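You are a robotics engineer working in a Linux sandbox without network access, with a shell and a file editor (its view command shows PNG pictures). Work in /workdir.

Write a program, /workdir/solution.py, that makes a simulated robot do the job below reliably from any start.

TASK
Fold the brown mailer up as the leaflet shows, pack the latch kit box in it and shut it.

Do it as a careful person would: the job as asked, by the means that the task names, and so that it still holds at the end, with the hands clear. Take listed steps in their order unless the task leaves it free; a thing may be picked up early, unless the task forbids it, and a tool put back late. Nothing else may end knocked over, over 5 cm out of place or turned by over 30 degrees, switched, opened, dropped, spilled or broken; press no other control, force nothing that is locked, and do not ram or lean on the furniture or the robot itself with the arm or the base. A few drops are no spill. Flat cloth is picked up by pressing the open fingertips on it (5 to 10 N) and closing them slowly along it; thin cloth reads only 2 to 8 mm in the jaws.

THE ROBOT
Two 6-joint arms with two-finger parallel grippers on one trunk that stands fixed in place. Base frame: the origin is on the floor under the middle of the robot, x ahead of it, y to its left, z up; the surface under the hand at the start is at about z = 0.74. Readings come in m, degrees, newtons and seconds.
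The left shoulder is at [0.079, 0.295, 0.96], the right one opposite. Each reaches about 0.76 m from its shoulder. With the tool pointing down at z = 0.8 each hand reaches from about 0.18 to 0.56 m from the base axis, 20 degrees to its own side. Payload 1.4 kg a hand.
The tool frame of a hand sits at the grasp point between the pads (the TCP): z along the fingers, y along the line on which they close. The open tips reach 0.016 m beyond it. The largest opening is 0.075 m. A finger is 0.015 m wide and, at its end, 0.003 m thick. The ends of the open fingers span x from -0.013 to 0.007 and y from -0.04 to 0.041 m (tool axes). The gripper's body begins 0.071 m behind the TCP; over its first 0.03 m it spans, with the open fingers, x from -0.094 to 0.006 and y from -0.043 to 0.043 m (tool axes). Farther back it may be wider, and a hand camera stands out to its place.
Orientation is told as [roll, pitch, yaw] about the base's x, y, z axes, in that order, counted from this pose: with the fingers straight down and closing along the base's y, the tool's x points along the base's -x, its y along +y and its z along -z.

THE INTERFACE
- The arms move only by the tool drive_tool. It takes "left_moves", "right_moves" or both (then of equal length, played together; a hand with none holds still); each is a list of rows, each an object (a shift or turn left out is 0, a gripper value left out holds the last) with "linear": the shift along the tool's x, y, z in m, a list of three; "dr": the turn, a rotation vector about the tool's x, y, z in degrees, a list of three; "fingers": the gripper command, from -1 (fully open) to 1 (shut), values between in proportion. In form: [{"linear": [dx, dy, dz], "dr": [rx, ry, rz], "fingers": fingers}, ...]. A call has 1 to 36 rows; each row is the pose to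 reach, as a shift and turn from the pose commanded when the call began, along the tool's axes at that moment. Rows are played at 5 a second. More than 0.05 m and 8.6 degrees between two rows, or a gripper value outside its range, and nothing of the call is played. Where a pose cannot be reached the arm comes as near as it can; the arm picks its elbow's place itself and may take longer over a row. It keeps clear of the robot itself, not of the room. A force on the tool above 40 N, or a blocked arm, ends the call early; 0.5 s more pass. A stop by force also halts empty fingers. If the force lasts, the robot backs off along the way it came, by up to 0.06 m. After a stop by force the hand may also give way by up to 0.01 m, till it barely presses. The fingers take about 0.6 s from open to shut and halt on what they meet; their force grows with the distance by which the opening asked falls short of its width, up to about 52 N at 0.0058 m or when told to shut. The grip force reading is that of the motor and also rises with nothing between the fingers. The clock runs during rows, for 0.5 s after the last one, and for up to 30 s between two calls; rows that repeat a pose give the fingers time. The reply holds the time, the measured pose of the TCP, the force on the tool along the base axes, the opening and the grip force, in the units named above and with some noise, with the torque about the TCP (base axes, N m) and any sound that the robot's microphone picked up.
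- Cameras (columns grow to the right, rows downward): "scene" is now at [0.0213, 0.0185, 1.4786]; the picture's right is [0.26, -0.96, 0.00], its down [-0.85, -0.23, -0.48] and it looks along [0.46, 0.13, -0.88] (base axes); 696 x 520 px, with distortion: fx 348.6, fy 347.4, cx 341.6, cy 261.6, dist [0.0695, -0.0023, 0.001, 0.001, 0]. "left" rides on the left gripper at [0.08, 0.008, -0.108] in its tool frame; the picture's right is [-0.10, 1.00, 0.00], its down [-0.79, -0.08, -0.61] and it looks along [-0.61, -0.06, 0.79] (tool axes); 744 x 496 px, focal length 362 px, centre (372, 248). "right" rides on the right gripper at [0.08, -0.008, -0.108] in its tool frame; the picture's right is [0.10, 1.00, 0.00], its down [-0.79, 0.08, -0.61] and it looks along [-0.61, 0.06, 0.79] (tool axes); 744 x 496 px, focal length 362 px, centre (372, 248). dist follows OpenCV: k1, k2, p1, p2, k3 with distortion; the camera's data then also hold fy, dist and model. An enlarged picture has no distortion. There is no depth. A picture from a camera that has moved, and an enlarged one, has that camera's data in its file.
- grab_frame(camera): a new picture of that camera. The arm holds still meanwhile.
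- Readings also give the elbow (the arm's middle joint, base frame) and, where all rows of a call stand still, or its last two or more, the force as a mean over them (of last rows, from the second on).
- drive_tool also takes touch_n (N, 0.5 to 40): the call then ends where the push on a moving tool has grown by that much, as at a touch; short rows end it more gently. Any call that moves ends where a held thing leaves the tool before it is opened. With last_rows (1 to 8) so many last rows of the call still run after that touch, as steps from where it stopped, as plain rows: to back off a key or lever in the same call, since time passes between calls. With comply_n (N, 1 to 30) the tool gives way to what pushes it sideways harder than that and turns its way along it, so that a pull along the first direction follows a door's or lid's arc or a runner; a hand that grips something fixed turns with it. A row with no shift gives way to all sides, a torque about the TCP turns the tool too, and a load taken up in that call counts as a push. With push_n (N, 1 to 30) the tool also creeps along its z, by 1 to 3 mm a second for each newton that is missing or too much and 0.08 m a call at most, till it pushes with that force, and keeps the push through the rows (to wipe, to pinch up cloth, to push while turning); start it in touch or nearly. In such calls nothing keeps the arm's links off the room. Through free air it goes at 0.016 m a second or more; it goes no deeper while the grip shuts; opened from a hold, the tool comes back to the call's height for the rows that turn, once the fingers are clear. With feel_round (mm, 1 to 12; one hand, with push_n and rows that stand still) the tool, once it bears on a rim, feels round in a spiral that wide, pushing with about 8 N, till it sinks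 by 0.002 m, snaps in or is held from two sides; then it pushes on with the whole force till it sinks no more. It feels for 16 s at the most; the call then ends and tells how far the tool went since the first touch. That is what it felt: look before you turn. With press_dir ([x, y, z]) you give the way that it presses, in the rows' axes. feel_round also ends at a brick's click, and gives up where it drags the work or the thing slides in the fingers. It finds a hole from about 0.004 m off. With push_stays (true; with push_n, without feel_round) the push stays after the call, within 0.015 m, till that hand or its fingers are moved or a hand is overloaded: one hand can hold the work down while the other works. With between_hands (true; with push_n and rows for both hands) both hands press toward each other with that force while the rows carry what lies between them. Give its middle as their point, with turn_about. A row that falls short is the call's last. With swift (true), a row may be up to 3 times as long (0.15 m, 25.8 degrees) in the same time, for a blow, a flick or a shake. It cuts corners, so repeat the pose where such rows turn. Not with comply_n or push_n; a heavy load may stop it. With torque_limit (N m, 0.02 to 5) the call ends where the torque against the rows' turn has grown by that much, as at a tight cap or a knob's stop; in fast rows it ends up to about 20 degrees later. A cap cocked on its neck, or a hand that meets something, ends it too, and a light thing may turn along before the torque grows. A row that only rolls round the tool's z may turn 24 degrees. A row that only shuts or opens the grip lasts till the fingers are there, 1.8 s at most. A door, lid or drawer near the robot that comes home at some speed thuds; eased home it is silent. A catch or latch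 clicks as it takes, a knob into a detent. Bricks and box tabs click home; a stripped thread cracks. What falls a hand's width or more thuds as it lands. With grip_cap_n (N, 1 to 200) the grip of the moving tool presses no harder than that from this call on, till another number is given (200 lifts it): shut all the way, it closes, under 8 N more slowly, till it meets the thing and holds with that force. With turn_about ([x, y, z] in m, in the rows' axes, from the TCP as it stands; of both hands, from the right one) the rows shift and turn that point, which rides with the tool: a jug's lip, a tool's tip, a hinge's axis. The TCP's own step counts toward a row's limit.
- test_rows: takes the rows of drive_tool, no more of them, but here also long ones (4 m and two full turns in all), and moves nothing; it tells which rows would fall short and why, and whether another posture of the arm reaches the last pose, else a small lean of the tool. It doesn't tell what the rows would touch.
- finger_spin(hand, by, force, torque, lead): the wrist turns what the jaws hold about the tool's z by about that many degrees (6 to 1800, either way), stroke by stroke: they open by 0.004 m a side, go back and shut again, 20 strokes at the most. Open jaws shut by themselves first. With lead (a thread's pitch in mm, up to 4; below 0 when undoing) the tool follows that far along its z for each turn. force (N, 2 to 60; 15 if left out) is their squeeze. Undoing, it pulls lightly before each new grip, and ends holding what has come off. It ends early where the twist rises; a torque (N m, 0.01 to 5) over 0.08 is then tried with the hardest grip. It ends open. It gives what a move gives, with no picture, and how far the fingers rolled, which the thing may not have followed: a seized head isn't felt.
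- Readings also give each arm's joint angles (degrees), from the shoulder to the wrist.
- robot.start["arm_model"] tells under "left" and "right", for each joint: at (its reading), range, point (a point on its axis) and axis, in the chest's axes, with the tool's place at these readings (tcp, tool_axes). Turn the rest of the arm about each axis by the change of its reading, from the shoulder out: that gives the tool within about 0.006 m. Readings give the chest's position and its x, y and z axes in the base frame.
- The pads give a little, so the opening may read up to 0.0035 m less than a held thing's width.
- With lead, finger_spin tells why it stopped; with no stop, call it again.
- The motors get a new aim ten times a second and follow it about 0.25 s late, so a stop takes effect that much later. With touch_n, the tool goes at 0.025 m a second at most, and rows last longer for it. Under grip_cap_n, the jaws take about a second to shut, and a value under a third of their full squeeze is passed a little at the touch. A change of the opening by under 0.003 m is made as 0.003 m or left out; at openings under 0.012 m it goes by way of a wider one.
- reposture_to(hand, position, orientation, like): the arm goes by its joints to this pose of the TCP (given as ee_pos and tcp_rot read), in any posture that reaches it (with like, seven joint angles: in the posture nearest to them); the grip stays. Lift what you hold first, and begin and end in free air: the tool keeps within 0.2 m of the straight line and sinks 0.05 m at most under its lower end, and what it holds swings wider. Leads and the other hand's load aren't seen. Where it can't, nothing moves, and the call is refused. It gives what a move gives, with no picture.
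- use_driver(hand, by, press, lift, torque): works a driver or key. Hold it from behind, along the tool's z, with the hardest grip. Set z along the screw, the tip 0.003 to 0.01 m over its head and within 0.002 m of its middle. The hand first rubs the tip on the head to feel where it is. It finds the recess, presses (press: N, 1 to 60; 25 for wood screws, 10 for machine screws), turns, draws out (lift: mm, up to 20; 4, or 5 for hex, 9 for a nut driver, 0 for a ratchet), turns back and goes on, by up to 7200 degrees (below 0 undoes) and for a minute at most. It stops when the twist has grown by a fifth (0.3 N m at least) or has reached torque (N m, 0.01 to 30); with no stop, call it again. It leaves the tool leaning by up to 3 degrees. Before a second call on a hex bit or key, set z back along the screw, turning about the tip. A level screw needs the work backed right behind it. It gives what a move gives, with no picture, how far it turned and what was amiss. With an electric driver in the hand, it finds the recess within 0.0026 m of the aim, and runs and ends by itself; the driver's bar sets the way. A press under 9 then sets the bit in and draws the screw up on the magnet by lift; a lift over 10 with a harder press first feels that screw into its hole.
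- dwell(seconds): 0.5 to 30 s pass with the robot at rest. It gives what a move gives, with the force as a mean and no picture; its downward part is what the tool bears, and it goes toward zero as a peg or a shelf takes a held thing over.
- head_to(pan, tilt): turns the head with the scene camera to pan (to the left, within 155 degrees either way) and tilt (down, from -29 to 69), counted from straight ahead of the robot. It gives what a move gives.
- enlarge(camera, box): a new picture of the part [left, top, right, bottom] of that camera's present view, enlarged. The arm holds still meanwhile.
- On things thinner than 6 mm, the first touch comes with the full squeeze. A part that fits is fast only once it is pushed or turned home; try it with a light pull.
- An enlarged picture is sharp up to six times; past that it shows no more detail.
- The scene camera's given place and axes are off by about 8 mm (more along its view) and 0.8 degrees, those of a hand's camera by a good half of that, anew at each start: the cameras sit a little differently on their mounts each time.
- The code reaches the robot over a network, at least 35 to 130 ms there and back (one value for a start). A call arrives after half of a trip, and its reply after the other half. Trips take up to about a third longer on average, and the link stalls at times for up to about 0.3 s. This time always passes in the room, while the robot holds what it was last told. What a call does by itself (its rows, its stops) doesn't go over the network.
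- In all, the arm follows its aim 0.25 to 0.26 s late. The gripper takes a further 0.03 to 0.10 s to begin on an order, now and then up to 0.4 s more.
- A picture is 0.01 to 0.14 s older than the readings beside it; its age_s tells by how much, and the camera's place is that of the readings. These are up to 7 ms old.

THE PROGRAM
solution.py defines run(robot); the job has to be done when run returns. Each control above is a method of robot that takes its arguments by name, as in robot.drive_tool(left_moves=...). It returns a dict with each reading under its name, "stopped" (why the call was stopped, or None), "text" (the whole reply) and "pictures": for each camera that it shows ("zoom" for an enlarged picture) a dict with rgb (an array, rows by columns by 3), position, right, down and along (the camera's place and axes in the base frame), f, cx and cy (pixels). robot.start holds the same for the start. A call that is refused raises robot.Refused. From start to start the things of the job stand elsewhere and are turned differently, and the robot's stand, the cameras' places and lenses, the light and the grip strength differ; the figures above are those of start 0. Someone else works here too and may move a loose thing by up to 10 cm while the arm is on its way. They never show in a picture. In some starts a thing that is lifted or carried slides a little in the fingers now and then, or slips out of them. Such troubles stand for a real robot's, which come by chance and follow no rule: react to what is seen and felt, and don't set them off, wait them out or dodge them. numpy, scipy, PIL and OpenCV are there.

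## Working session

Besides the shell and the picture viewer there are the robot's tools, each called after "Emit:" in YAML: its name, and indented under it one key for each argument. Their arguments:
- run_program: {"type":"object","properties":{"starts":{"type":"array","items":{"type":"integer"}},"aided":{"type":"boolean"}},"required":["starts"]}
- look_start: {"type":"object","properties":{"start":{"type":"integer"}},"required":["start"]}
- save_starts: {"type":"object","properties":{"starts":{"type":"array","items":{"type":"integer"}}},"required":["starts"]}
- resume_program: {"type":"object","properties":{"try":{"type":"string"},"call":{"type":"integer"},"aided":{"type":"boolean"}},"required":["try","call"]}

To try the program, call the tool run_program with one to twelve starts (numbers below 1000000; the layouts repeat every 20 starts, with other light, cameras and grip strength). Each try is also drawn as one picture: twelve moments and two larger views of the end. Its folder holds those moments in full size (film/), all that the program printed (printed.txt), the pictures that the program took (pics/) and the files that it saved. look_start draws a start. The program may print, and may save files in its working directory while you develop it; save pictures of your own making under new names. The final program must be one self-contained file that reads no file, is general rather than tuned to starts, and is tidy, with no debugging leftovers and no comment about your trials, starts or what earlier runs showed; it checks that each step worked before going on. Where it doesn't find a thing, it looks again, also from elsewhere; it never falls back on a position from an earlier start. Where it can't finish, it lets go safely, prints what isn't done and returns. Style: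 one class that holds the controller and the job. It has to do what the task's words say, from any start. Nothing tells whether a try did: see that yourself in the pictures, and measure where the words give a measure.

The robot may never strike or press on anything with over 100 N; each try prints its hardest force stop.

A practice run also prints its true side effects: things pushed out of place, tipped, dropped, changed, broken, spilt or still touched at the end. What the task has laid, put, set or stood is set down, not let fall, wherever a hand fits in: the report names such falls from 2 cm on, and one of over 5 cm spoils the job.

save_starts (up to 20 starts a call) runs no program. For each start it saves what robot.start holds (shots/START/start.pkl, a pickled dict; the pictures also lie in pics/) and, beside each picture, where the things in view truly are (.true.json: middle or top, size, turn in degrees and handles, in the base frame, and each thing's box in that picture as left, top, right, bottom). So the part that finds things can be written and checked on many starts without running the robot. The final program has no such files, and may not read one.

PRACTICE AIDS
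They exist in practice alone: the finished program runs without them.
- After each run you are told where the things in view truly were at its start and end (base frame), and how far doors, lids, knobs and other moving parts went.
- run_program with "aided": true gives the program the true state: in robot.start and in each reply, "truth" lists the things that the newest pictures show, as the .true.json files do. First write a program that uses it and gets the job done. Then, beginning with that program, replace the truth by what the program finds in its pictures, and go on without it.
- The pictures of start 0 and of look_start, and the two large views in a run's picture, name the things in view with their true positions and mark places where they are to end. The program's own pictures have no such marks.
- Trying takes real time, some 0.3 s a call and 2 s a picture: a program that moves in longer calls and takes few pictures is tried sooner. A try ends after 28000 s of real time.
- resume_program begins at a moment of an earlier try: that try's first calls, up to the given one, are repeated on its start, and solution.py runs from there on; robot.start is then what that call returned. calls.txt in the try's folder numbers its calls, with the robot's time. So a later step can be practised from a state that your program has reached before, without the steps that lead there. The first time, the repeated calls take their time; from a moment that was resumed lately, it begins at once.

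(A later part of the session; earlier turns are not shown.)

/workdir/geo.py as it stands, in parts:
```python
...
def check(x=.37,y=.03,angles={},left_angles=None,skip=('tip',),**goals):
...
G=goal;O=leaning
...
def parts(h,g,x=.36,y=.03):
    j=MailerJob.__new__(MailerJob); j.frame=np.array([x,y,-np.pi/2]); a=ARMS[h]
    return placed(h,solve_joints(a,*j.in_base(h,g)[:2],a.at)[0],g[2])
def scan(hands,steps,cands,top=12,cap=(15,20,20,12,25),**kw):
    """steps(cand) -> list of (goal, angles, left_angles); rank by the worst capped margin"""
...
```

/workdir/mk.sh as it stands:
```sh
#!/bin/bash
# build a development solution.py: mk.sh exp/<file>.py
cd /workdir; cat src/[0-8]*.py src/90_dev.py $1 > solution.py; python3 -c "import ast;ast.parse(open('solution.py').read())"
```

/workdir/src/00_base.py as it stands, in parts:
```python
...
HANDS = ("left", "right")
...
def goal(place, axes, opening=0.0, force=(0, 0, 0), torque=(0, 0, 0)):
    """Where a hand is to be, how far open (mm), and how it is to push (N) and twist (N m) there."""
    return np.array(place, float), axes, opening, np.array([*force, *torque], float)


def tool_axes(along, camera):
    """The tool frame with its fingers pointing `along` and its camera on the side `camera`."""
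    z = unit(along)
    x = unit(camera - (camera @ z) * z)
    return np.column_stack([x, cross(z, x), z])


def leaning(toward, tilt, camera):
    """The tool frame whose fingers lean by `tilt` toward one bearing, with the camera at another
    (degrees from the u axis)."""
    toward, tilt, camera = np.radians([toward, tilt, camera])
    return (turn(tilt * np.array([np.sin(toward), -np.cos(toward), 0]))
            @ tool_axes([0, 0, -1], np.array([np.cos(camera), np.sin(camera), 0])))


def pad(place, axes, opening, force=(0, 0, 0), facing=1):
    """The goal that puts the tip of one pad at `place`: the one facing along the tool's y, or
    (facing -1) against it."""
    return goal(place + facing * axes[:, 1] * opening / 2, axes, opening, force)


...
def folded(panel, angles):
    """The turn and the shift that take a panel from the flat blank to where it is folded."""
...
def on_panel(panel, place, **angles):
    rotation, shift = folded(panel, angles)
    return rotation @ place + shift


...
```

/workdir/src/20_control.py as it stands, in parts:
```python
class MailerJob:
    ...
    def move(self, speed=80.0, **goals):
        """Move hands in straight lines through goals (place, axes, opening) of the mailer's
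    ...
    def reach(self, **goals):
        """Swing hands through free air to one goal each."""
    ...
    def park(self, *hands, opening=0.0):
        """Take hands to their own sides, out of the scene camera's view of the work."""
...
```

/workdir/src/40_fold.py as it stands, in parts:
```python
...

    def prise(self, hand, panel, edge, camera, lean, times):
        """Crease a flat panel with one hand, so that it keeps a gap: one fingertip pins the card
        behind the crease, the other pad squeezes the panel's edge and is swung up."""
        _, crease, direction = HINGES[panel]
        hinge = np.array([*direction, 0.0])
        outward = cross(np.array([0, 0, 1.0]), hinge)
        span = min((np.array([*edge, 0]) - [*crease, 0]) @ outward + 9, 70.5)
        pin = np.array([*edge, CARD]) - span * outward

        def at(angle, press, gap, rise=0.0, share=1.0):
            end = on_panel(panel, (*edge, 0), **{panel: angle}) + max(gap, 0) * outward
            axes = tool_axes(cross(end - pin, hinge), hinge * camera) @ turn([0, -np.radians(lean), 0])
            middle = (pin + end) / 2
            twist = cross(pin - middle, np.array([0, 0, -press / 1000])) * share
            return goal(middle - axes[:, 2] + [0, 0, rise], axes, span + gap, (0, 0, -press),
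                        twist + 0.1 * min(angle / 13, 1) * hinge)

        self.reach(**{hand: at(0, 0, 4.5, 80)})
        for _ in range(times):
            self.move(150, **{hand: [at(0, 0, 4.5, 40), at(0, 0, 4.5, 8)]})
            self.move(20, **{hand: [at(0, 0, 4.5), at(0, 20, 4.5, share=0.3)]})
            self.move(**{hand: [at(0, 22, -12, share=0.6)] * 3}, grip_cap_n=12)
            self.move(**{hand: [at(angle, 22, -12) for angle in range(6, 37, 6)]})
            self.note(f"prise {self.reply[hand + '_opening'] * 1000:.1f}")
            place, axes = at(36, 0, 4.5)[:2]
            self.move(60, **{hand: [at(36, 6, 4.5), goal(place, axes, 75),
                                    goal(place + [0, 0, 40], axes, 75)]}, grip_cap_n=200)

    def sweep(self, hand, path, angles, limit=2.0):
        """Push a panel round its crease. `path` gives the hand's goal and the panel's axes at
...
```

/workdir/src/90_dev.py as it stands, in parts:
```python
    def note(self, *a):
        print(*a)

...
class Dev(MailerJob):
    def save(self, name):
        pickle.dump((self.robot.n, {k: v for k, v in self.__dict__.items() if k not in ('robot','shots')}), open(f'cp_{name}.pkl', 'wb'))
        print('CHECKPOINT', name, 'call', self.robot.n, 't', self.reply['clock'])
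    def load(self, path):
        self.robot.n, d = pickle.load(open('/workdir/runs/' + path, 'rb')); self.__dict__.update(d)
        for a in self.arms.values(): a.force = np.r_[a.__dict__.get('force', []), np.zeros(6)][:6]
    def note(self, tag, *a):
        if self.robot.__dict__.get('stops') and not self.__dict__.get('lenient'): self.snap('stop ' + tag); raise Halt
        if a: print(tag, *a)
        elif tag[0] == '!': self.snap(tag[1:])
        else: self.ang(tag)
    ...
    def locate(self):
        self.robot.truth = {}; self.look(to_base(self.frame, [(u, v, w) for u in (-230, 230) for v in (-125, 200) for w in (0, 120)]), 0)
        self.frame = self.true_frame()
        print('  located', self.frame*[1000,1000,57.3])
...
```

```bash
cd /workdir; cat geo.py; cat show.py; cat tl.py; cat src/05_kit.py
```

```text
"""offline geometry helpers: rough hand shapes, mailer panels, clearance"""
from tl import *
import glob
exec(''.join(open(f).read() for f in sorted(glob.glob('src/[0-8]*.py'))))
np.set_printoptions(precision=1, suppress=True, linewidth=200)
START=pickle.load(open('shots/12/start.pkl','rb'))
def links(arm,q):
    R,s=np.eye(3),np.zeros(3); out=[]
    for i in range(6):
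        p=R@arm.points[i]+s; R=R@turn(arm.axes[i]*(q[i]-arm.at[i])); s=p-R@arm.points[i]; out.append((R,s))
    return out
from scipy.spatial import ConvexHull
def box(x,y,z): return np.array([(a,b,c) for a in x for b in y for c in z],float)
def cyl(a,b,r,n=10):
    a,b=np.array(a,float),np.array(b,float); d=unit(b-a); e=unit(np.cross(d,[.3,.5,.8])); f=np.cross(d,e)
    return np.array([p+r*(e*np.cos(t)+f*np.sin(t)) for p in (a,b) for t in np.arange(n)*2*np.pi/n])
def shapes(hand,op):
    """(name, link index, convex vertices in tool mm at j5=90,j6=0)"""
    S=[]
    for s in (1,-1):
        h=op/2
        S.append(('tip',5,np.vstack([box((-4,7),(s*h,s*(h+3)),(15,)),box((-15,7),(s*h,s*(h+7)),(-10,))])))
        S.append(('finger',5,np.vstack([box((-15,7),(s*h,s*(h+7)),(-10,)),box((-80,7),(s*h,s*(h+28)),(-62,-71))])))
    cy=8 if hand=='left' else -8
    S+=[('body',5,box((-94,6),(-43,43),(-71,-101))),('motor',5,cyl((-44,0,-101),(-44,0,-140),31)),
        ('stalk',5,cyl((-14,0,-115),(80,cy,-115),7,6)),('camera',5,box((68,98),(cy-13,cy+13),(-102,-130))),
        ('l5',4,box((-80,-12),(-30,30),(-135,-195))),('l4',3,box((-140,-80),(-31,31),(-135,-200))),('l4b',3,np.vstack([box((-110,-80),(-31,31),(-190,)),cyl((-44,-35,-240),(-44,35,-240),35)])),
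        ('fore',2,np.vstack([cyl((-44,-38,-240),(-44,38,-240),35),cyl((0,-32,-296),(0,32,-296),30),cyl((202,-45,-296),(202,45,-296),40)]))]
    return S
ARMS={h:read_arm(START,h) for h in HANDS}
for h,a in ARMS.items():
    a.q0=solve_joints(a,np.array([.4,-.3*SIDE[h],.9]),TOOL_DOWN,a.at,as_read=True)[0]; a.L0=links(a,a.q0); a.tcp0,a.T0=chain(a,a.q0)[:2]
def placed(hand,q,op):
    a=ARMS[hand]; L=links(a,q); out=[]
    for n,i,V in shapes(hand,op):
        W=a.tcp0+V@a.T0.T/1000; (R0,s0),(R,s)=a.L0[i],L[i]
        out.append((n,(W-s0)@R0@R.T+s))
    return out
def draw(im,pic,parts,col):
    for n,W in parts:
        px=project(pic,W); cv2.polylines(im,[cv2.convexHull(np.clip(px,-5e3,5e3).astype(np.int32))],True,col,1,cv2.LINE_AA)
import mujoco
PANELS={'front':[(-90,-59),(-90,-121.8),(90,-121.8),(90,-59)],'back':[(-90,59),(-90,121.9),(90,121.9),(90,59)],
 'lid':[(-82.2,121.9),(-82.2,236.5),(82.2,236.5),(82.2,121.9)],'tuck':[(-77.3,236.5),(-77.3,275),(-60,293.5),(60,293.5),(77.3,275),(77.3,236.5)],
 'front_ear':[(90,-62),(90,-120.3),(119,-118.3),(144,-104.5),(144,-66),(140,-62)],'back_ear':[(90,62),(90,120.3),(119,118.3),(144,104.5),(144,66),(140,62)],
 'outer':[(93.2,-60.6),(156.3,-60.6),(156.3,60.6),(93.2,60.6)],'top':[(156.3,-56.5),(163.1,-56.5),(163.1,56.5),(156.3,56.5)],'inner':[(163.1,-56.5),(223.5,-53.5),(223.5,53.5),(163.1,56.5)],
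 'wing':[(82,124),(91,125.5),(100,131),(109,139),(118,149),(127,160),(135.5,173),(135.5,212),(82.2,230.5)]}
def gjk(A,B):
    """distance of two convex vertex sets (Frank-Wolfe on the difference), 0 if touching"""
    from scipy.optimize import nnls
    S=[A[0]-B[0]]; v=S[0]
    for _ in range(25):
        w=A[(A@v).argmin()]-B[(B@v).argmax()]
        if v@v-v@w<1e-7*1+1e-3*(v@v): break
        S.append(w); M=np.array(S).T
        l=nnls(np.vstack([M,np.ones(len(S))*10]),np.array([0,0,0,10.]))[0]; l/=l.sum(); v=M@l; S=[s for s,x in zip(S,l) if x>1e-9]
        if v@v<1e-8: return 0.
    return float(np.sqrt(v@v))
def nearest(P,Q,cap=.06):
    best=(cap,'-')
    for n,A in P:
        lo,hi=A.min(0),A.max(0)
        for m,B in Q:
            if np.linalg.norm(np.maximum(0,np.maximum(lo-B.max(0),B.min(0)-hi)))<best[0]:
                d=gjk(A,B)
                if d<best[0]: best=(d,n+'/'+m)
    return best
def mailer(frame,left,right):
    out=[]
    for s,ang in ((-1,left),(1,right)):
        for n,o in PANELS.items():
            if s<0 and n in('front','back','lid','tuck'): continue
            R,t=folded(n,ang); V=np.vstack([lifted(o,0),lifted(o,CARD)])@R.T+t
            out.append(('LR'[s>0]+n,to_base(frame,V*[s,1,1])))
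    return out
ROBOT=[('plate',box((-.2,.168),(-.4,.4),(.6,.838)))]+[('foot',cyl((.06,y,.84),(.06,y,1.0),.05)) for y in(.3,-.3)]
def check(x=.37,y=.03,angles={},left_angles=None,skip=('tip',),**goals):
    j=MailerJob.__new__(MailerJob); j.frame=np.array([x,y,-np.pi/2]); P={}; txt=''
    M=mailer(j.frame,{**angles,**(left_angles or {})},angles)
    for h,g in goals.items():
        a=ARMS[h]; q,miss=solve_joints(a,*j.in_base(h,g)[:2],a.at); P[h]=placed(h,q,g[2])
        z=min((W[:,2].min()-TABLE,n) for n,W in P[h] if n not in('tip','finger')); r=nearest(P[h],ROBOT); m=nearest([p for p in P[h] if p[0] not in skip],[p for p in M if p[1][:,2].max()>TABLE+.004])
        txt+=f"{h[0]} {np.degrees(q).round(0).astype(int)}"+(f" MISS{miss*1000:.0f}" if miss>.001 else '')+f" z {z[0]*1000:.0f}:{z[1]} rob {r[0]*1000:.0f}:{r[1]} card {m[0]*1000:.0f}:{m[1]} | "
    if len(P)==2: d=nearest(P['left'],P['right'],.15); txt+=f"hands {d[0]*1000:.0f}:{d[1]}"
    return txt
G=goal;O=leaning

def score(h,g,angles,left_angles=None,other=None,x=.36,y=.03,skip=('tip',),ignore=()):
    """least margins: (miss, joint margin deg, table, robot, card, hands), names"""
    j=MailerJob.__new__(MailerJob); j.frame=np.array([x,y,-np.pi/2]); a=ARMS[h]
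    q,miss=solve_joints(a,*j.in_base(h,g)[:2],a.at)
    if miss>.001: return None
    P=placed(h,q,g[2]); z=min(W[:,2].min()-TABLE for n,W in P if n not in('tip','finger'))
    if z<.004: return None
    M=[p for p in mailer(j.frame,{**angles,**(left_angles or {})},angles) if p[1][:,2].max()>TABLE+.004 and p[0] not in ignore]
    r=nearest(P,ROBOT,.03); m=nearest([p for p in P if p[0] not in skip],M,.03); d=nearest(P,other,.04) if other else (.04,'')
    return np.array([np.degrees(np.minimum(q-a.limits[:,0],a.limits[:,1]-q).min()),z*1000,r[0]*1000,m[0]*1000,d[0]*1000]),m[1]
def parts(h,g,x=.36,y=.03):
    j=MailerJob.__new__(MailerJob); j.frame=np.array([x,y,-np.pi/2]); a=ARMS[h]
    return placed(h,solve_joints(a,*j.in_base(h,g)[:2],a.at)[0],g[2])
def scan(hands,steps,cands,top=12,cap=(15,20,20,12,25),**kw):
    """steps(cand) -> list of (goal, angles, left_angles); rank by the worst capped margin"""
    from multiprocessing import Pool
    global _job
    def _job(c):
        worst=np.full(5,99.); name=''
        for h in hands:
            for g,A,B,*o in steps(c):
                if h=='left' and B is not None: A,B=({**A,**B},A)
                s=score(h,g,A,B,other=o[0].get(h) if o else None,**kw)
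                if s is None: return None
                if s[0][3]<worst[3]: name=s[1]
                worst=np.minimum(worst,s[0])
                if worst.min()<=0: return None
        m=np.minimum(worst/cap,1); return m.min()+.1*m.mean(),c,worst,name
    with Pool() as p: R=[r for r in p.map(_call,cands,chunksize=4) if r]
    R.sort(key=lambda r:-r[0]); print(len(R),'of',len(cands),' margins: joint table robot card hands')
    for r in R[:top]: print(r[1],r[2].round(0),r[3])
def _call(c): return _job(c)
import itertools
from tl import *
import os
if os.path.exists('v/a.png'): os.remove('v/a.png')
run=sorted(glob.glob('runs/*'))[-1] if len(sys.argv)<2 or sys.argv[1]=='-' else 'runs/'+sys.argv[1]
S=pickle.load(open(run+'/shots.pkl','rb'))
if len(sys.argv)>2: S=eval('[S[i] for i in np.r_[%s]]'%sys.argv[2])
n=len(S); cols=2 if n<=4 else 3 if n<=9 else 4
sheet([gam(s[1]['rgb'],.75) for s in S],cols,'v/a.png',{2:.9,3:.7,4:.55}[cols],[s[0] for s in S]); print(run,n)
import numpy as np, pickle, cv2, glob, json, sys
from PIL import Image
def sheet(ims,cols,path,scale=1.0,labels=None):
    out=[]
    for i,im in enumerate(ims):
        im=np.ascontiguousarray(im)
        if scale!=1: im=cv2.resize(im,None,fx=scale,fy=scale,interpolation=cv2.INTER_AREA)
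        else: im=im.copy()
        if labels: 
            cv2.putText(im,str(labels[i]),(4,16),0,0.5,(0,0,0),3); cv2.putText(im,str(labels[i]),(4,16),0,0.5,(255,255,0),1)
        out.append(im)
    h=max(i.shape[0] for i in out); w=max(i.shape[1] for i in out)
    rows=(len(out)+cols-1)//cols
    S=np.zeros((rows*h,cols*w,3),np.uint8)
    for i,im in enumerate(out): S[i//cols*h:i//cols*h+im.shape[0],i%cols*w:i%cols*w+im.shape[1]]=im
    Image.fromarray(S).save(path)
def gam(im,g=0.6): return (255*(im/255.)**g).astype(np.uint8)
def kit_corners(frame):
    return to_base(frame, [(u * KIT[0] / 2, v * KIT[1] / 2, w * KIT[2])
                           for u in (-1, 1) for v in (-1, 1) for w in (0, 1)])


def fit_kit(picture, near=(0.42, -0.15)):
    """The frame of the blue patch whose outline is that of the kit box, or None."""
    rgb = cv2.GaussianBlur(picture["rgb"].astype(np.float32), (0, 0), 0.8)
    tint = (rgb[..., 2] - rgb[..., 0]) / (rgb.sum(2) + 30)
    blue = (tint > np.percentile(tint, 70) + 0.08).astype(np.uint8)
    scale = picture["f"] / 750
    blue = cv2.morphologyEx(blue, cv2.MORPH_CLOSE, np.ones((int(16 * scale) | 1,) * 2, np.uint8))
    bearings = np.radians(np.arange(0, 360, 10))
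    bearings = np.array([np.cos(bearings), np.sin(bearings)])
    best = (2.5 * scale, None)
    for outline in cv2.findContours(blue, cv2.RETR_EXTERNAL, cv2.CHAIN_APPROX_SIMPLE)[0]:
        if not 2000 < cv2.contourArea(cv2.convexHull(outline)) / scale ** 2 < 20000:
            continue
        extent = (outline[:, 0] @ bearings).max(0)
        for yaw in np.radians([0, 45, 90, 135]):
            fit = least_squares(
                lambda x: (project(picture, kit_corners(x)) @ bearings).max(0) - extent - 0.5,
                [*near, yaw], x_scale=[0.01, 0.01, 0.2], max_nfev=25)
            best = min(best, (np.sqrt(np.mean(fit.fun ** 2)), fit.x), key=lambda b: b[0])
    return best[1]
```

```bash
cd /workdir; python3 show.py 045_start0; ls runs/045_start0; cat runs/045_start0/printed.txt | tail -60
```

```text
runs/045_start0 6
calls.txt
cp_ears.pkl
film
film.png
pics
printed.txt
shots.pkl
solution.py
[15 [ 0.4  1.1 -4.1]] B=81 F=82 eRB=21 wL=21 | 0 -0 y0.0 UP1 t1 | l:170 -3 0 F(3 1 23) r:130 47 19 F(1 2 -2)
[45 [-2.3  0.8  0.7]] B=81 F=82 eRB=44 wL=21 | 0 -0 y0.0 | r:126 30 20 F(1 2 -0)
[75 [-0.7 -0.3  2.3]] B=81 F=82 eRB=71 wL=21 | 0 0 y0.0 | r:108 19 24 F(1 1 -2)
[100 [-0.2 -0.5  0.6]] B=80 F=82 eRB=98 wL=21 | 0 -0 y0.0 | r:86 17 26 F(0 1 -1)
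[120 [1.8 0.9 1.4]] B=77 F=82 eRB=117 wL=21 | 0 -0 y0.0 | r:73 22 24 F(-0 -0 -1)
[135 [ 3.4 -2.3  0.2]] B=71 F=82 eRB=130 wL=21 | 0 -0 y0.0 | r:64 30 27 F(2 -0 -0)
[144 [ 1.8 -5.7 -2.1]] B=67 F=82 eRB=141 wL=21 | 0 0 y0.0 | r:57 36 29 F(2 -1 0)
[back_ear] B=67 F=82 eRB=142 | 0 0 y0.1 |
   call 214 right hand out of reach, approached as far as the arm can : row 4 (row 4: the arm would meet the robot's body; short by 0.011 m and 1.0 degrees)
   call 215 right hand out of reach, approached as far as the arm can : row 1 (row 1: the arm would meet the robot's body; short by 0.02 m and 1.0 degrees)
   call 216 right hand out of reach, approached as far as the arm can : row 1 (row 1: the arm would meet the robot's body; short by 0.013 m and 1.0 degrees)
[15 [-52.9  46.1  27.9]] B=67 F=82 eRB=85 wL=21 | 0 0 y0.2 | r:189 -77 65 F(-0 1 -0)
   call 217 right hand out of reach, approached as far as the arm can : row 1 (row 1: the arm would meet the robot's body; short by 0.013 m and 1.0 degrees)
[45 [-24.5  46.3  69.8]] B=67 F=82 eRB=85 wL=21 | 0 0 y0.2 |
   call 218 right hand out of reach, approached as far as the arm can : row 1 (row 1: the arm would meet the robot's body; short by 0.013 m and 2.0 degrees)
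[75 [19.  46.5 94. ]] B=67 F=82 eRB=85 wL=21 | 0 0 y0.2 |
   call 219 right hand out of reach, approached as far as the arm can : row 1 (row 1: the arm would meet the robot's body; short by 0.011 m and 2.0 degrees)
[100 [59.4 46.5 92.9]] B=67 F=82 eRB=85 wL=21 | 0 0 y0.2 |
   call 220 right hand out of reach, approached as far as the arm can : row 1 (row 1: the arm would meet the robot's body; short by 0.012 m and 2.0 degrees)
[120 [90.  46.5 80.5]] B=67 F=82 eRB=85 wL=21 | 0 0 y0.2 |
   call 221 right hand out of reach, approached as far as the arm can : row 1 (row 1: the arm would meet the robot's body; short by 0.012 m and 2.0 degrees)
[135 [109.8  46.4  65.3]] B=67 F=82 eRB=85 wL=21 | 0 0 y0.2 |
   call 222 right hand out of reach, approached as far as the arm can : row 1 (row 1: the arm would meet the robot's body; short by 0.011 m and 1.0 degrees)
[144 [119.9  46.4  54.2]] B=67 F=82 eRB=85 wL=21 | 0 0 y0.2 |
[front_ear] B=67 F=82 eRB=85 wL=21 | 0 0 y0.2 |
   call 225 right hand out of reach, approached as far as the arm can : row 1 (row 1: the arm would meet the robot's body; short by 0.017 m and 3.0 degrees)
[ears] F=82 eRB=85 wL=21 | 1 0 y0.2 | l:194 -0 101 F(-0 -1 -0) r:160 -32 58 F(1 -1 0)
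  located [362.1  37.3 -91.6]
[15 [ 0.4  1.7 -3.1]] B=74 F=82 eLB=23 eRB=85 wL=21 | 0 -0 y0.1 | l:131 48 18 F(1 4 -1) r:168 -6 -0 F(2 -1 20)
[45 [-0.3  0.3 -0.3]] B=75 F=82 eLB=47 eRB=85 wL=21 | -0 -0 y0.0 | l:124 31 21 F(-1 2 0)
[75 [-2.7  1.  -1.3]] B=75 F=82 eLB=75 eRB=85 wL=21 | -0 -0 y0.1 | l:105 16 23 F(2 1 -1)
[100 [ 1.2 -0.2  1.5]] B=75 F=82 eLB=95 eRB=85 wL=21 | -0 -0 y0.1 | l:88 18 25 F(1 -1 -1)
[120 [ 1.8 -1.5 -0.1]] B=75 F=82 eLB=116 eRB=85 wL=21 | -0 -0 y0.1 | l:71 24 27 F(1 -1 -1)
[135 [0.4 0.  1.6]] B=74 F=82 eLB=127 eRB=85 wL=21 | -0 -0 y0.1 | l:63 27 25 F(0 -1 -0)
[144 [ 1.5 -1.1  1.6]] B=71 F=82 eLB=134 eRB=85 wL=21 | -0 -0 y0.1 | l:59 32 25 F(0 0 -0)
[back_ear] B=71 F=82 eLB=134 eRB=85 wL=21 | -0 -0 y0.1 |
[15 [-1.1  0.7 -3.9]] B=71 F=83 eLB=80 eLF=24 eRB=85 wL=21 | -0 -0 y0.1 | l:131 -58 21 F(1 -2 -1)
[45 [ 2.6 -0.1  2.6]] B=71 F=84 eLB=80 eLF=40 eRB=85 wL=21 | -0 -0 y0.1 | l:123 -45 21 F(1 0 -0)
[75 [0.4 0.3 1.1]] B=71 F=84 eLB=80 eLF=70 eRB=85 wL=21 | -0 -0 y0.1 | l:104 -30 24 F(1 1 -2)
[100 [1.6 1.1 0.9]] B=71 F=82 eLB=80 eLF=94 eRB=85 wL=21 | -0 -0 y0.1 | l:89 -29 27 F(2 2 -2)
[120 [ 2.   0.7 -0.6]] B=71 F=77 eLB=80 eLF=119 eRB=85 wL=21 | -0 -0 y0.1 | l:75 -33 27 F(2 2 0)
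[135 [ 2.   0.1 -1.2]] B=71 F=75 eLB=80 eLF=136 eRB=85 wL=21 | -0 -0 y0.1 | l:66 -38 26 F(1 2 -1) r:168 -5 -0 F(-0 2 20)
[144 [ 1.4  0.6 -0.9]] B=71 F=74 eLB=80 eLF=145 eRB=85 wL=21 | -0 -0 y0.0 | l:61 -42 26 F(1 2 0)
[front_ear] B=71 F=74 eLB=80 eLF=146 eRB=85 | -0 -0 y0.1 |
[ears] F=74 eLB=80 eLF=87 eRB=85 wL=21 | 0 -0 y0.1 | l:162 -34 53 F(-0 -0 0) r:197 -1 105 F(0 1 -0)
  located [361.6  37.2 -91.5]
CHECKPOINT ears call 264 t 475.2
```

View /workdir/v/a.png

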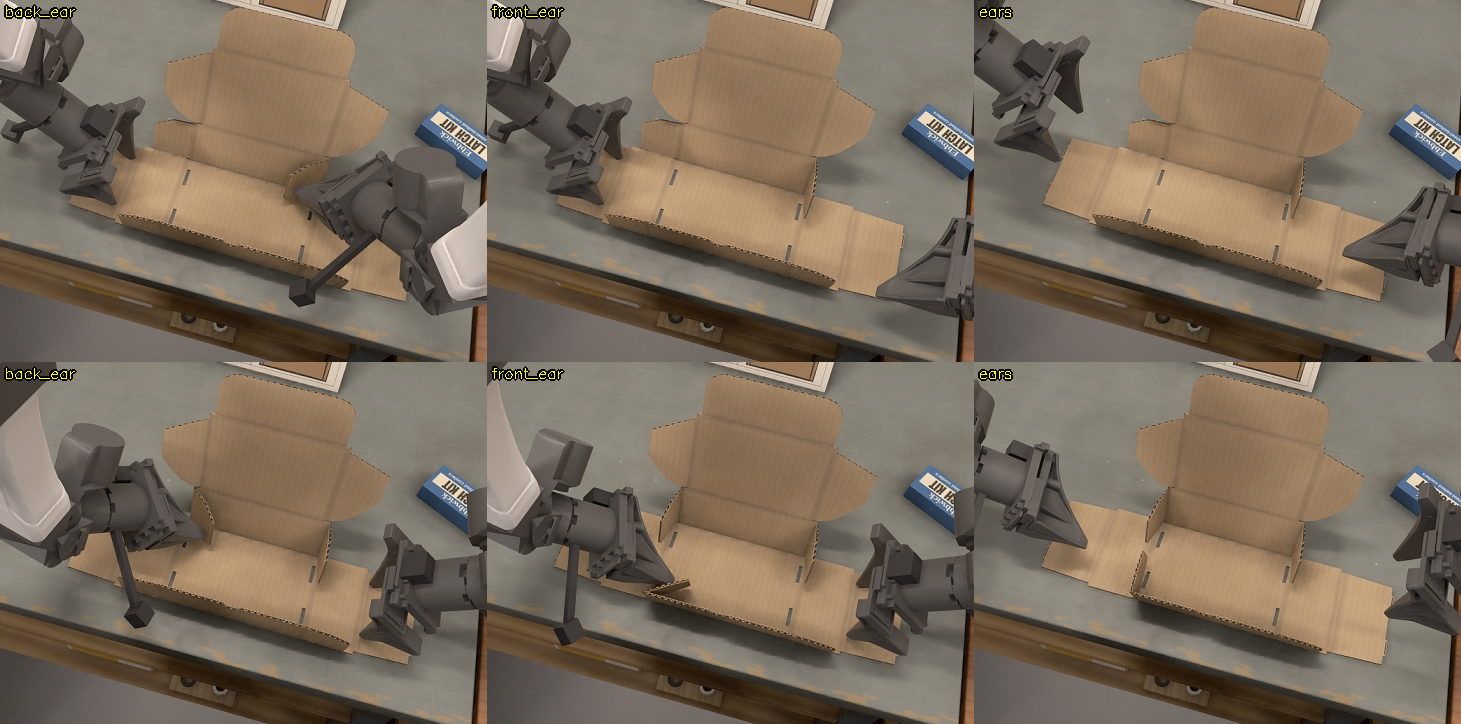

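```bash
cd /workdir
cat > o.py <<'E'
from geo import *
W=dict(front=76,back=76,front_ear=85,back_ear=85)
# hold candidates inside the box (own side ears up / rolled)
for st,name in ((W,'ears'),({**W,'front':88,'back':88,'front_ear':90,'back_ear':90,'outer':90,'top':90,'inner':90},'rolled')):
    print(name)
    scan(HANDS,lambda c:[(G((c[0],c[1],3),O(c[2],c[3],c[4]),c[5]),st,None)],list(itertools.product((10,30),(0,-15),(180,160),(30,38,45),(0,-20),(36,))),top=6)
def inner(d,**a): return on_panel('inner',(163.1+d,0,0),**a)
print('lift')
for a,tl in (((0,3,16),(60,70)),((30,5,20),(50,60,70)),((60,5,20),(30,45,60)),((92,5,20),(20,35,50))):
    A={**W,'outer':a[0],'top':a[1],'inner':a[2]}
    print(a)
    scan(HANDS,lambda c:[(G(inner(42,**A)-2*folded('inner',A)[0][:,2],O(*c),0),A,None)],list(itertools.product((120,135,150,165,180,195),tl,(-120,-105,-90,-75,-60))),top=5,skip=('tip','finger'))
E
OMP_NUM_THREADS=1 python3 o.py
```

```text
ears
31 of 48  margins: joint table robot card hands
(10, 0, 160, 30, 0, 36) [51. 64. 30. 19. 40.] finger/Rfront
(10, 0, 160, 30, -20, 36) [55. 62. 30. 20. 40.] camera/Rfront_ear
(10, 0, 160, 38, 0, 36) [43. 45. 30. 15. 40.] finger/Rfront
(10, 0, 160, 38, -20, 36) [47. 42. 30. 19. 40.] finger/Rfront
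(10, 0, 160, 45, -20, 36) [41. 24. 30. 14. 40.] finger/Rfront
(10, -15, 180, 30, 0, 36) [57. 62. 30. 18. 40.] l4/Rtuck
rolled
2 of 48  margins: joint table robot card hands
(30, 0, 160, 38, 0, 36) [41. 45. 30.  2. 40.] finger/Rfront
(10, 0, 160, 38, 0, 36) [43. 45. 30.  2. 40.] finger/Rfront
lift
(0, 3, 16)
19 of 60  margins: joint table robot card hands
(135, 60, -120) [18. 22. 30. 30. 40.] -
(150, 60, -120) [29. 21. 30. 30. 40.] -
(150, 60, -105) [30. 23. 30. 30. 40.] -
(165, 60, -105) [28. 22. 30. 30. 40.] -
(165, 60, -90) [28. 23. 30. 30. 40.] -
(30, 5, 20)
85 of 90  margins: joint table robot card hands
(120, 50, -105) [16. 85. 30. 30. 40.] -
(120, 50, -90) [16. 78. 30. 30. 40.] -
(120, 50, -75) [15. 75. 30. 30. 40.] -
(135, 50, -120) [22. 96. 30. 30. 40.] -
(135, 50, -105) [22. 97. 30. 30. 40.] -
(60, 5, 20)
90 of 90  margins: joint table robot card hands
(120, 30, -120) [38. 99. 30. 30. 40.] -
(120, 30, -105) [40. 99. 30. 30. 40.] -
(120, 30, -90) [42. 99. 30. 30. 40.] -
(120, 30, -75) [42. 99. 30. 30. 40.] -
(120, 30, -60) [42. 99. 30. 30. 40.] -
(92, 5, 20)
82 of 90  margins: joint table robot card hands
(120, 20, -120) [54. 99. 30. 30. 40.] -
(120, 20, -105) [57. 99. 30. 30. 40.] -
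(120, 20, -90) [56. 99. 30. 30. 40.] -
(120, 20, -75) [55. 99. 30. 30. 40.] -
(120, 20, -60) [54. 99. 30. 30. 40.] -
```

```bash
cd /workdir; cat > o.py <<'E'
from geo import *
W=dict(front=80,back=78,front_ear=88,back_ear=88)
RL={**W,'front':86,'back':86,'front_ear':90,'back_ear':90,'outer':90,'top':90,'inner':90}
def inner(d,**a): return on_panel('inner',(163.1+d,0,0),**a)
print('hold rolled')
scan(HANDS,lambda c:[(G((c[0],c[1],3),O(c[2],c[3],c[4]),c[5]),RL,None)],list(itertools.product((10,30,45),(0,-15),(180,150,120),(15,25,35),(20,0,-20,-45,-90),(0,30))),top=14)
print('pinch')
def st(c):
    out=[]
    for top,inn,g in ((70,20,46),(88,45,36),(90,90,10)):
        A={**W,'outer':91,'top':top,'inner':inn}
        if inn==90: A=RL
        out.append((pad(inner(35,**A)+[0,c[3],0],O(*c[:3]),g,facing=-1),A,None))
    return out
print(O(90,0,-90))
scan(HANDS,st,list(itertools.product((90,),(0,10,20,30,40),(-90,),(-25,-10,0,10))),top=12,ignore=('Rinner','Rtop','Router','Linner','Ltop','Louter','Rfront_ear','Rback_ear','Lfront_ear','Lback_ear'))
E
OMP_NUM_THREADS=1 python3 o.py
```

```text
hold rolled
127 of 540  margins: joint table robot card hands
(10, 0, 150, 15, 20, 0) [54. 82. 30. 16. 40.] l4/Rtuck
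(10, 0, 150, 25, 0, 0) [55. 77. 30. 14. 40.] body/Rfront
(10, 0, 120, 15, 0, 0) [61. 81. 30. 18. 40.] body/Rfront
(10, 0, 120, 35, -90, 0) [43. 50. 30. 13. 40.] body/Linner
(10, 0, 120, 35, -90, 30) [43. 50. 30. 13. 40.] body/Linner
(10, -15, 150, 15, 0, 0) [64. 85. 30. 15. 40.] l4/Rtuck
(10, -15, 150, 25, -20, 0) [54. 74. 30. 13. 40.] l4/Rtuck
(10, -15, 120, 15, 0, 0) [62. 81. 30. 12. 40.] finger/Rfront
(10, -15, 120, 15, -20, 0) [61. 84. 30. 14. 40.] finger/Rfront
(30, 0, 150, 15, 20, 0) [52. 82. 30. 14. 40.] l4/Rtuck
(30, 0, 150, 25, 0, 0) [51. 76. 30. 13. 40.] l4/Rtuck
(30, 0, 120, 15, 0, 0) [63. 81. 30. 17. 40.] l4/Rtuck
(30, -15, 150, 15, 0, 0) [60. 85. 30. 13. 40.] l4/Rtuck
(30, -15, 120, 15, 0, 0) [60. 81. 30. 12. 40.] finger/Rfront
pinch
[[ 0. -1.  0.]
 [-1. -0.  0.]
 [ 0.  0. -1.]]
9 of 20  margins: joint table robot card hands
(90, 30, -90, -25) [39. 87. 23. 20. 40.] finger/Rfront
(90, 30, -90, -10) [42. 87. 30. 29. 40.] l4/Rtuck
(90, 30, -90, 0) [44. 87. 30. 19. 40.] l4/Rtuck
(90, 40, -90, -10) [33. 63. 23. 23. 40.] finger/Rfront
(90, 40, -90, 0) [35. 63. 30. 30. 40.] -
(90, 40, -90, 10) [36. 63. 30. 30. 40.] -
(90, 20, -90, -25) [48. 99. 30. 10. 40.] l4/Rtuck
(90, 30, -90, 10) [46. 88. 30.  8. 40.] l4/Rtuck
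(90, 40, -90, -25) [30. 62.  7. 12. 40.] finger/Rfront
```

```bash
cd /workdir; cat > o.py <<'E'
from geo import *
W=dict(front=80,back=78,front_ear=88,back_ear=88)
RL={**W,'front':86,'back':86,'front_ear':90,'back_ear':90,'outer':90,'top':90,'inner':90}
# s, outer, top, inner, d, toward, tilt, camera, opening
K=np.array([(16,0,3,13,48,165,62,-95,0),(55,30,5,20,44,165,60,-95,0),(117,92,5,20,42,140,45,-90,0),(150,93,37,20,40,120,38,-90,20),(180,92,68,20,38,105,35,-90,48),(220,91,88,41,35,95,33,-90,38),(270,90,90,90,30,90,33,-90,10)])
def at(s):
    o,t,i,d,a,b,c,g=[np.interp(s,K[:,0],K[:,k]) for k in range(1,9)]
    A={**W,'outer':o,'top':t,'inner':i}
    return pad(on_panel('inner',(163.1+d,-5,0),**A),O(a,b,c),g,facing=-1),A
path=[at(s) for s in (16,55,90,117,135,150,165,180,200,220,245,270)]
P={h:[parts(h,g) for g,A in path] for h in HANDS}
for g,A in path: print(g[0],check(.36,.03,A,RL,skip=('tip','finger'),right=g)[:90],'||',check(.36,.03,RL,A,skip=('tip','finger'),left=g)[:90])
other={'left':sum(P['right'][3:],[]),'right':sum(P['left'][3:],[])}
scan(HANDS,lambda c:[(G((c[0],c[1],3),O(c[2],c[3],c[4]),c[5]),RL,None,other)],list(itertools.product((15,30,45),(0,-15),(180,150,120),(15,25,35),(20,0,-20,-45,-90),(0,))),top=14)
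E
OMP_NUM_THREADS=1 python3 o.py
```

```text
[209.6  -5.   13.6] r [ -8  42 130  -6  28   5] z 20:body rob 60:- card 60:- |  || l [-19  46 119  21  28 -18] z 21:body rob 60:- card 60:- | 
[179.8  -5.   72.1] r [ -2  27 134  -3  32  15] z 82:body rob 60:- card 60:- |  || l [-13  30 126  19  30  -6] z 82:body rob 60:- card 60:- | 
[123.6  -5.  107.8] r [ 15   9 141 -13  56  30] z 136:body rob 60:- card 60:- |  || l [  3   8 141  -4  48  18] z 136:body rob 60:- card 60:- | 
[ 72.3  -5.  109.3] r [ 31   8 136  -9  76  36] z 142:camera rob 60:- card 60:- |  || l [ 20   3 141  -7  69  28] z 142:camera rob 60:- card 47:body/Rtuck | 
[64.5 -4.3 98.3] r [ 37  10 133  -6  89  37] z 134:camera rob 60:- card 60:- |  || l [ 27   4 141  -6  82  30] z 134:camera rob 60:- card 40:body/Rtuck | 
[61.1 -4.1 87.8] r [ 41  13 130  -1  97  39] z 128:camera rob 60:- card 60:- |  || l [ 32   6 138  -3  91  31] z 127:camera rob 60:- card 37:body/Rtuck | 
[64.1 -3.8 75.9] r [ 43  15 128   1 102  39] z 118:camera rob 55:camera/plate card 60:- |  || l [ 34   8 137  -3  97  32] z 118:camera rob 55:camera/plate card 37:body/Rtuck | 
[70.3 -3.9 64.6] r [ 44  18 126   3 106  40] z 110:camera rob 50:camera/plate card 60:- |  || l [ 36  11 136  -2 102  32] z 109:camera rob 50:camera/plate card 37:body/Rtuck | 
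[71.5 -4.4 52.5] r [ 45  21 124   5 109  40] z 100:camera rob 44:camera/plate card 60:body/Rwing |  || l [ 37  14 135  -1 105  33] z 100:camera rob 44:camera/plate card 35:body/Rtuck | 
[76.6 -4.7 42.3] r [ 46  23 123   6 111  41] z 93:camera rob 40:camera/plate card 53:body/Rtop |  || l [ 38  16 134   0 107  33] z 92:camera rob 40:camera/plate card 33:body/Rlid | 
[82.8 -4.9 35.4] r [ 45  24 123   6 112  40] z 86:camera rob 37:camera/plate card 46:body/Rtop |  || l [ 37  18 134  -1 108  33] z 86:camera rob 37:camera/plate card 33:body/Rlid | 
[90.  -5.  34.5] r [ 45  24 124   6 113  40] z 86:camera rob 37:camera/plate card 46:body/Rtop |  || l [ 37  18 135  -1 109  32] z 85:camera rob 37:camera/plate card 33:body/Rlid | 
7 of 270  margins: joint table robot card hands
(45, -15, 120, 25, -90, 0) [46. 74. 30.  4.  7.] finger/Linner
(30, -15, 150, 35, -45, 0) [42. 48. 30.  2. 14.] finger/Linner
(45, -15, 150, 35, 0, 0) [35. 55. 30.  2. 12.] finger/Rfront
(45, 0, 150, 35, 0, 0) [38. 55. 30.  2. 11.] body/Rfront
(45, 0, 150, 35, -20, 0) [41. 49. 30.  1. 16.] finger/Linner
(45, -15, 150, 35, -20, 0) [38. 49. 30.  1. 15.] finger/Linner
(30, 0, 150, 35, -20, 0) [43. 50. 30. 10.  1.] body/Rfront
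```

```bash
cd /workdir; python3 - <<'E'
s=open('src/40_fold.py').read()
s=s.replace("def prise(self, hand, panel, edge, camera, lean, times):","def prise(self, hand, panel, edge, camera, lean, times, behind=9.0):")
s=s.replace("@ outward + 9, 70.5)","@ outward + behind, 70.5)")
s+='''
    def clamp(self, hand):
        """Hold the mailer by its front wall, which stands upright in the jaws."""
        axes = leaning(180, 45, 0)
        self.reach(**{hand: goal((90, -64, 110), axes, 50)})
        self.move(**{hand: [goal((45, -64, 75), axes, 50), goal((40, -64, 38), axes, 50)]})
        self.move(**{hand: [goal((40, -62, 38), axes, 25), goal((40, -59, 38), axes, 0)]})
        self.move(**{hand: [goal((40, -59, 38), axes, 0)] * 2 + [goal((40, -59, 38), axes, 0, (0, 0, -8))]})

    def unclamp(self, hand):
        axes = leaning(180, 45, 0)
        self.move(**{hand: [goal((40, -59, 38), axes, 0), goal((40, -60, 38), axes, 40),
                            goal((45, -62, 75), axes, 40), goal((90, -62, 110), axes, 40)]})

    def roll(self, hand):
        # The slope of the inner wall; the creases outer and top; the fingertip's distance from the
        # inner crease; the hand's bearing, tilt and camera; its opening; the push.
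        course = np.array([
            (16, 0, 2, 48, 165, 62, -95, 0, 0.5), (55, 32, 5, 44, 165, 60, -95, 0, 1.1),
            (110, 88, 5, 42, 140, 45, -90, 0, 1.3), (120, 92, 10, 42, 135, 43, -90, 0, 2.5),
            (150, 92, 38, 40, 120, 38, -90, 20, 2.7), (180, 92, 68, 38, 105, 35, -90, 48, 2.8),
            (220, 91, 88, 35, 95, 33, -90, 38, 3.0), (270, 90, 90, 30, 90, 33, -90, 10, 0.0)])

        def at(slope):
            outer, top, far, *lean, opening, push = (np.interp(slope, course[:, 0], column)
                                                     for column in course.T[1:])
            angles = {"outer": outer, "top": top, "inner": slope - outer - top}
            face = folded("inner", angles)[0]
            return pad(on_panel("inner", (163.1 + far, -5, -2 * (slope < 200)), **angles), leaning(*lean),
                       opening, push * face[:, 2], facing=-1), face

        self.prise(hand, "inner", (223.5, 0), 1, 0, 2, 1.5)
        self.note("!prised")
        axes = at(16)[0][1]
        self.move(150, **{hand: [goal((250, -5, 60), axes), goal((235, -5, 6), axes)]})
        self.move(30, **{hand: [goal((212, -5, 5), axes), at(16)[0]]})
        self.sweep(hand, at, [16, 30, 55, 85, 110, 120], 1.0)
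        self.note("!up")
        self.sweep(hand, at, [120, 135, 150, 165, 180], 1.0)
        self.note("!over")
        self.sweep(hand, at, [180, 200, 220], 1.0)
        self.note("!220")
        self.sweep(hand, at, [220, 245, 270], 1.0)
        self.note("!270")
        place, axes = at(270)[0][:2]
        self.move(**{hand: [goal(place, axes, 0)] * 4})
        self.note(f"!squeezed {self.reply[hand + '_opening']}")
        self.move(**{hand: [goal(place, axes, 40), goal(place + [0, -20, 70], axes, 40)]})
        self.note("!rolled")
'''
open('src/40_fold.py','w').write(s)
E
cat > exp/r1.py <<'E'
def experiment(j):
    j.load('045_start0/cp_ears.pkl')
    j.clamp('right'); j.note('!clamp'); j.locate()
    j.roll('left')
    j.unclamp('right')
    j.park(*HANDS); j.note('!end'); j.locate()
    j.save('roll')
E
./mk.sh exp/r1.py; cat > o.py <<'E'
from geo import *
W=dict(front=80,back=72,front_ear=88,back_ear=88,wing=21)
for cam in (1,-1):
    ax=tool_axes([0,0,-1],np.array([0,-1.,0])*cam)
    print(cam,ax[:,0],ax[:,1],check(.36,.037,W,W,left=G((190,0,2),ax,66),right=G((40,-59,38),O(180,45,0),3),skip=('tip','finger')))
print(O(165,62,-95))
E
python3 o.py
```

```text
1 [ 0. -1.  0.] [-1. -0. -0.] l [ 12  36 111  32  90  12] z 92:body rob 60:- card 14:body/Lwing | r [ 40  22 133  -9  57 -40] z 59:camera rob 60:- card 40:body/Rfront_ear | hands 150:-
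-1 [-0.  1.  0.] [1. 0. 0.] l [  33   30  130   24  107 -116] MISS31 z 56:body rob 60:- card 0:body/Lfront_ear | r [ 40  22 133  -9  57 -40] z 59:camera rob 60:- card 40:body/Rfront_ear | hands 60:l4/body
[[-0.2 -0.5 -0.9]
 [-1.  -0.   0.2]
 [-0.2  0.9 -0.5]]
```

```bash
cd /workdir; sed -i 's/self.prise(hand, "inner", (223.5, 0), 1, 0, 2, 1.5)/self.prise(hand, "inner", (223.5, 0), 1, 20, 2, 1.5)/' src/40_fold.py; ./mk.sh exp/r1.py
```

```text
(no output)
```

Emit:
resume_program:
  try: "045_start0"
  call: 264
  aided: true

```text
start 0: the program ran to its end; ended at 543 s after 45 calls; force stops 0; side effects: none; picture: runs/046_start0/film.png
truly, at the start (base frame, m): brown mailer middle [0.375, 0.164, 0.741], turned -127.0 degrees; latch kit box middle [0.454, -0.119, 0.754], turned -2.0 degrees; brown mailer inside top [0.379, 0.162, 0.743], turned -127.0 degrees; brown mailer front wall middle [0.303, 0.218, 0.741], turned to 0.0 degrees (shut 90.0, open 0.0); brown mailer left front ear middle [0.373, 0.311, 0.741], turned to -0.0 degrees (shut 90.0, open 0.0); brown mailer left outer wall middle [0.45, 0.264, 0.741], turned to -0.0 degrees (shut 90.0, open 0.0); brown mailer right front ear middle [0.234, 0.124, 0.741], turned to -0.0 degrees (shut 90.0, open 0.0); brown mailer right outer wall middle [0.301, 0.064, 0.741], turned to -0.0 degrees (shut 90.0, open 0.0); brown mailer back wall middle [0.448, 0.11, 0.741], turned to -0.0 degrees (shut 90.0, open 0.0); brown mailer left wall top middle [0.471, 0.292, 0.741], turned to 0.0 degrees (shut 90.0, open 0.0); brown mailer left back ear middle [0.516, 0.204, 0.741], turned to 0.0 degrees (shut 90.0, open 0.0); brown mailer right wall top middle [0.28, 0.036, 0.741], turned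 to 0.0 degrees (shut 90.0, open 0.0); brown mailer left inner wall middle [0.491, 0.32, 0.741], turned to 0.0 degrees (shut 90.0, open 0.0); brown mailer right back ear middle [0.378, 0.018, 0.741], turned to 0.0 degrees (shut 90.0, open 0.0); brown mailer right inner wall middle [0.259, 0.008, 0.741], turned to 0.0 degrees (shut 90.0, open 0.0); brown mailer lid middle [0.519, 0.057, 0.741], turned to -0.0 degrees (shut 90.0, open 0.0)
truly, at the end (base frame, m): brown mailer middle [0.366, 0.032, 0.741], turned -92.0 degrees; latch kit box middle [0.551, -0.234, 0.754], turned 60.0 degrees; brown mailer inside top [0.37, 0.031, 0.743], turned -92.0 degrees; brown mailer left inner wall middle [0.373, 0.225, 0.749], turned to 0.2 degrees (shut 90.0, open 0.0); brown mailer left wall top middle [0.372, 0.191, 0.742], turned to 10.6 degrees (shut 90.0, open 0.0); brown mailer left front ear middle [0.333, 0.124, 0.775], turned to 86.9 degrees (shut 90.0, open 0.0); brown mailer left outer wall middle [0.371, 0.156, 0.742], turned to 0.1 degrees (shut 90.0, open 0.0); brown mailer right inner wall middle [0.359, -0.162, 0.742], turned to 0.7 degrees (shut 90.0, open 0.0); brown mailer left lid wing middle [0.46, 0.132, 0.859], turned to 20.5 degrees (shut 90.0, open 0.0); brown mailer left back ear middle [0.414, 0.125, 0.778], turned to 79.6 degrees (shut 90.0, open 0.0); brown mailer right wall top middle [0.361, -0.128, 0.742], turned to -0.8 degrees (shut 90.0, open 0.0); ice chest middle [0.517, -0.73, 0.828], turned -90.0 degrees; brown mailer right front ear middle [0.299, -0.082, 0.771], turned to -0.7 degrees (shut 90.0, open 0.0); brown mailer right outer wall middle [0.362, -0.093, 0.742], turned to 0.2 degrees (shut 90.0, open 0.0); brown mailer right lid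 wing middle [0.46, -0.077, 0.856], turned to 0.1 degrees (shut 90.0, open 0.0); brown mailer front wall middle [0.303, 0.034, 0.772], turned to 82.7 degrees (shut 90.0, open 0.0)
truly, parts that move: brown mailer front wall turns from 90 (shut) to 0 (open) degrees: 0 at the start, 0 to 90.5 on the way, 82.7 at the end; brown mailer left front ear turns from 90 (shut) to 0 (open) degrees: -0 at the start, -0.8 to 145.5 on the way, 86.9 at the end; brown mailer left outer wall turns from 90 (shut) to 0 (open) degrees: -0 at the start, -0.2 to 2.5 on the way, 0.1 at the end; brown mailer right front ear turns from 90 (shut) to 0 (open) degrees: -0 at the start, -0.8 to -0 on the way, -0.7 at the end; brown mailer right outer wall turns from 90 (shut) to 0 (open) degrees: -0 at the start, -0.2 to 0.2 on the way, 0.2 at the end; brown mailer back wall turns from 90 (shut) to 0 (open) degrees: -0 at the start, -0 to 81.1 on the way, 71.3 at the end; brown mailer left wall top turns from 90 (shut) to 0 (open) degrees: 0 at the start, -0.9 to 10.6 on the way, 10.6 at the end; brown mailer left back ear turns from 90 (shut) to 0 (open) degrees: 0 at the start, -1.2 to 134.4 on the way, 79.6 at the end
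[clamp] B=71 F=90 eLB=80 eLF=87 eRB=85 wL=21 | -1 1 y-0.2 | r:40 -61 39 F(-0 0 9)
  located [362.3  38.3 -91.7]
[prise 49.7] B=71 F=90 eLB=82 eLF=87 eRB=85 wL=21 | -0 0 y0.1 | l:182 -4 14 F(-1 -1 22)
[prise 49.7] B=71 F=90 eLB=81 eLF=87 eRB=85 wL=21 | -1 0 y0.1 | r:41 -61 39 F(-2 -0 5)
[prised] B=71 F=90 eLB=80 eLF=87 eRB=85 wL=21 | -1 0 y0.1 | l:190 -1 61 F(-0 -0 -0) r:41 -61 39 F(1 -1 9)
[30 [-7.2 -2.6  8.8]] B=71 F=90 eLB=80 eLF=87 eRB=85 iL=10 oL=2.5 tL=10 wL=21 | 2 2 y-1.0 | l:214 -2 32 F(5 1 -1)
[55 [ 2.4  3.4 -2.5]] B=71 F=90 eLB=80 eLF=87 eRB=85 tL=11 wL=21 | 2 2 y-1.0 | l:177 -8 72 F(1 0 -0)
[85 [-1.1  4.5 -3.5]] B=71 F=90 eLB=80 eLF=87 eRB=85 tL=11 wL=21 | 2 2 y-1.0 | l:129 -10 108 F(-0 1 -2)
[110 [ 0.9 -0.7 -0.3]] B=71 F=90 eLB=80 eLF=87 eRB=85 tL=11 wL=21 | 2 2 y-1.0 | l:84 -4 111 F(0 1 -1)
[120 [-1.5  2.6 -2.6]] B=71 F=90 eLB=80 eLF=87 eRB=85 tL=11 wL=21 | 2 2 y-1.0 | l:68 -8 109 F(0 -0 0)
[up] B=71 F=90 eLB=80 eLF=87 eRB=85 tL=11 wL=21 | 2 2 y-1.0 |
[135 [ 2.   6.5 -4.2]] B=71 F=90 eLB=80 eLF=87 eRB=85 tL=11 wL=21 | 2 2 y-0.9 | l:64 -11 96 F(2 -1 1)
[150 [ 2.2  3.1 -2.5]] B=71 F=90 eLB=80 eLF=87 eRB=85 tL=11 wL=21 | 2 2 y-0.9 | l:64 -7 86 F(1 -0 0)
[165 [ 1.7  0.6 -3. ]] B=71 F=90 eLB=80 eLF=87 eRB=85 tL=11 wL=21 | 2 2 y-0.9 | l:66 -4 75 F(1 -1 0)
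[180 [ 0.5  0.2 -1.1]] B=71 F=90 eLB=80 eLF=87 eRB=85 tL=11 wL=21 | 2 2 y-0.9 | l:71 -4 65 F(1 -1 0)
[over] B=71 F=90 eLB=80 eLF=87 eRB=85 tL=11 wL=21 | 2 2 y-0.9 |
[200 [  8.2  10.9 -13.3]] B=71 F=90 eLB=80 eLF=87 eRB=85 tL=11 wL=20 | 2 2 y-0.9 | l:84 -15 43 F(0 -0 1)
[220 [ 4.1  3.4 -8.7]] B=71 F=90 eLB=80 eLF=87 eRB=85 tL=11 wL=20 | 2 2 y-0.9 | l:85 -8 38 F(1 -1 -1)
[220] B=71 F=90 eLB=80 eLF=87 eRB=85 tL=11 wL=20 | 2 2 y-0.9 |
[245 [  0.    6.8 -11.3]] B=71 F=90 eLB=80 eLF=87 eRB=85 tL=11 wL=20 | 2 2 y-0.9 | l:93 -12 31 F(0 -1 0)
[270 [-2.1  2.1  0.3]] B=71 F=90 eLB=80 eLF=87 eRB=85 tL=11 wL=20 | 2 2 y-0.8 | l:90 -7 32 F(-0 -0 -2)
[270] B=71 F=90 eLB=80 eLF=87 eRB=85 tL=11 wL=20 | 2 2 y-0.8 |
[squeezed 0.0021] B=71 F=90 eLB=80 eLF=90 eRB=85 tL=11 wL=20 | 1 2 y-0.6 | l:87 -7 33 F(-4 -0 -0)
[rolled] B=71 F=90 eLB=80 eLF=87 eRB=85 tL=11 wL=20 | 1 2 y-0.6 | l:91 -27 104 F(1 0 -0)
[end] F=83 eLB=80 eLF=87 tL=11 wL=20 | 0 2 y-0.6 |
  located [364.5  37.9 -92.3]
CHECKPOINT roll call 309 t 543.2
```

```bash
cd /workdir; python3 show.py - 0:4
```

```text
runs/046_start0 4
```

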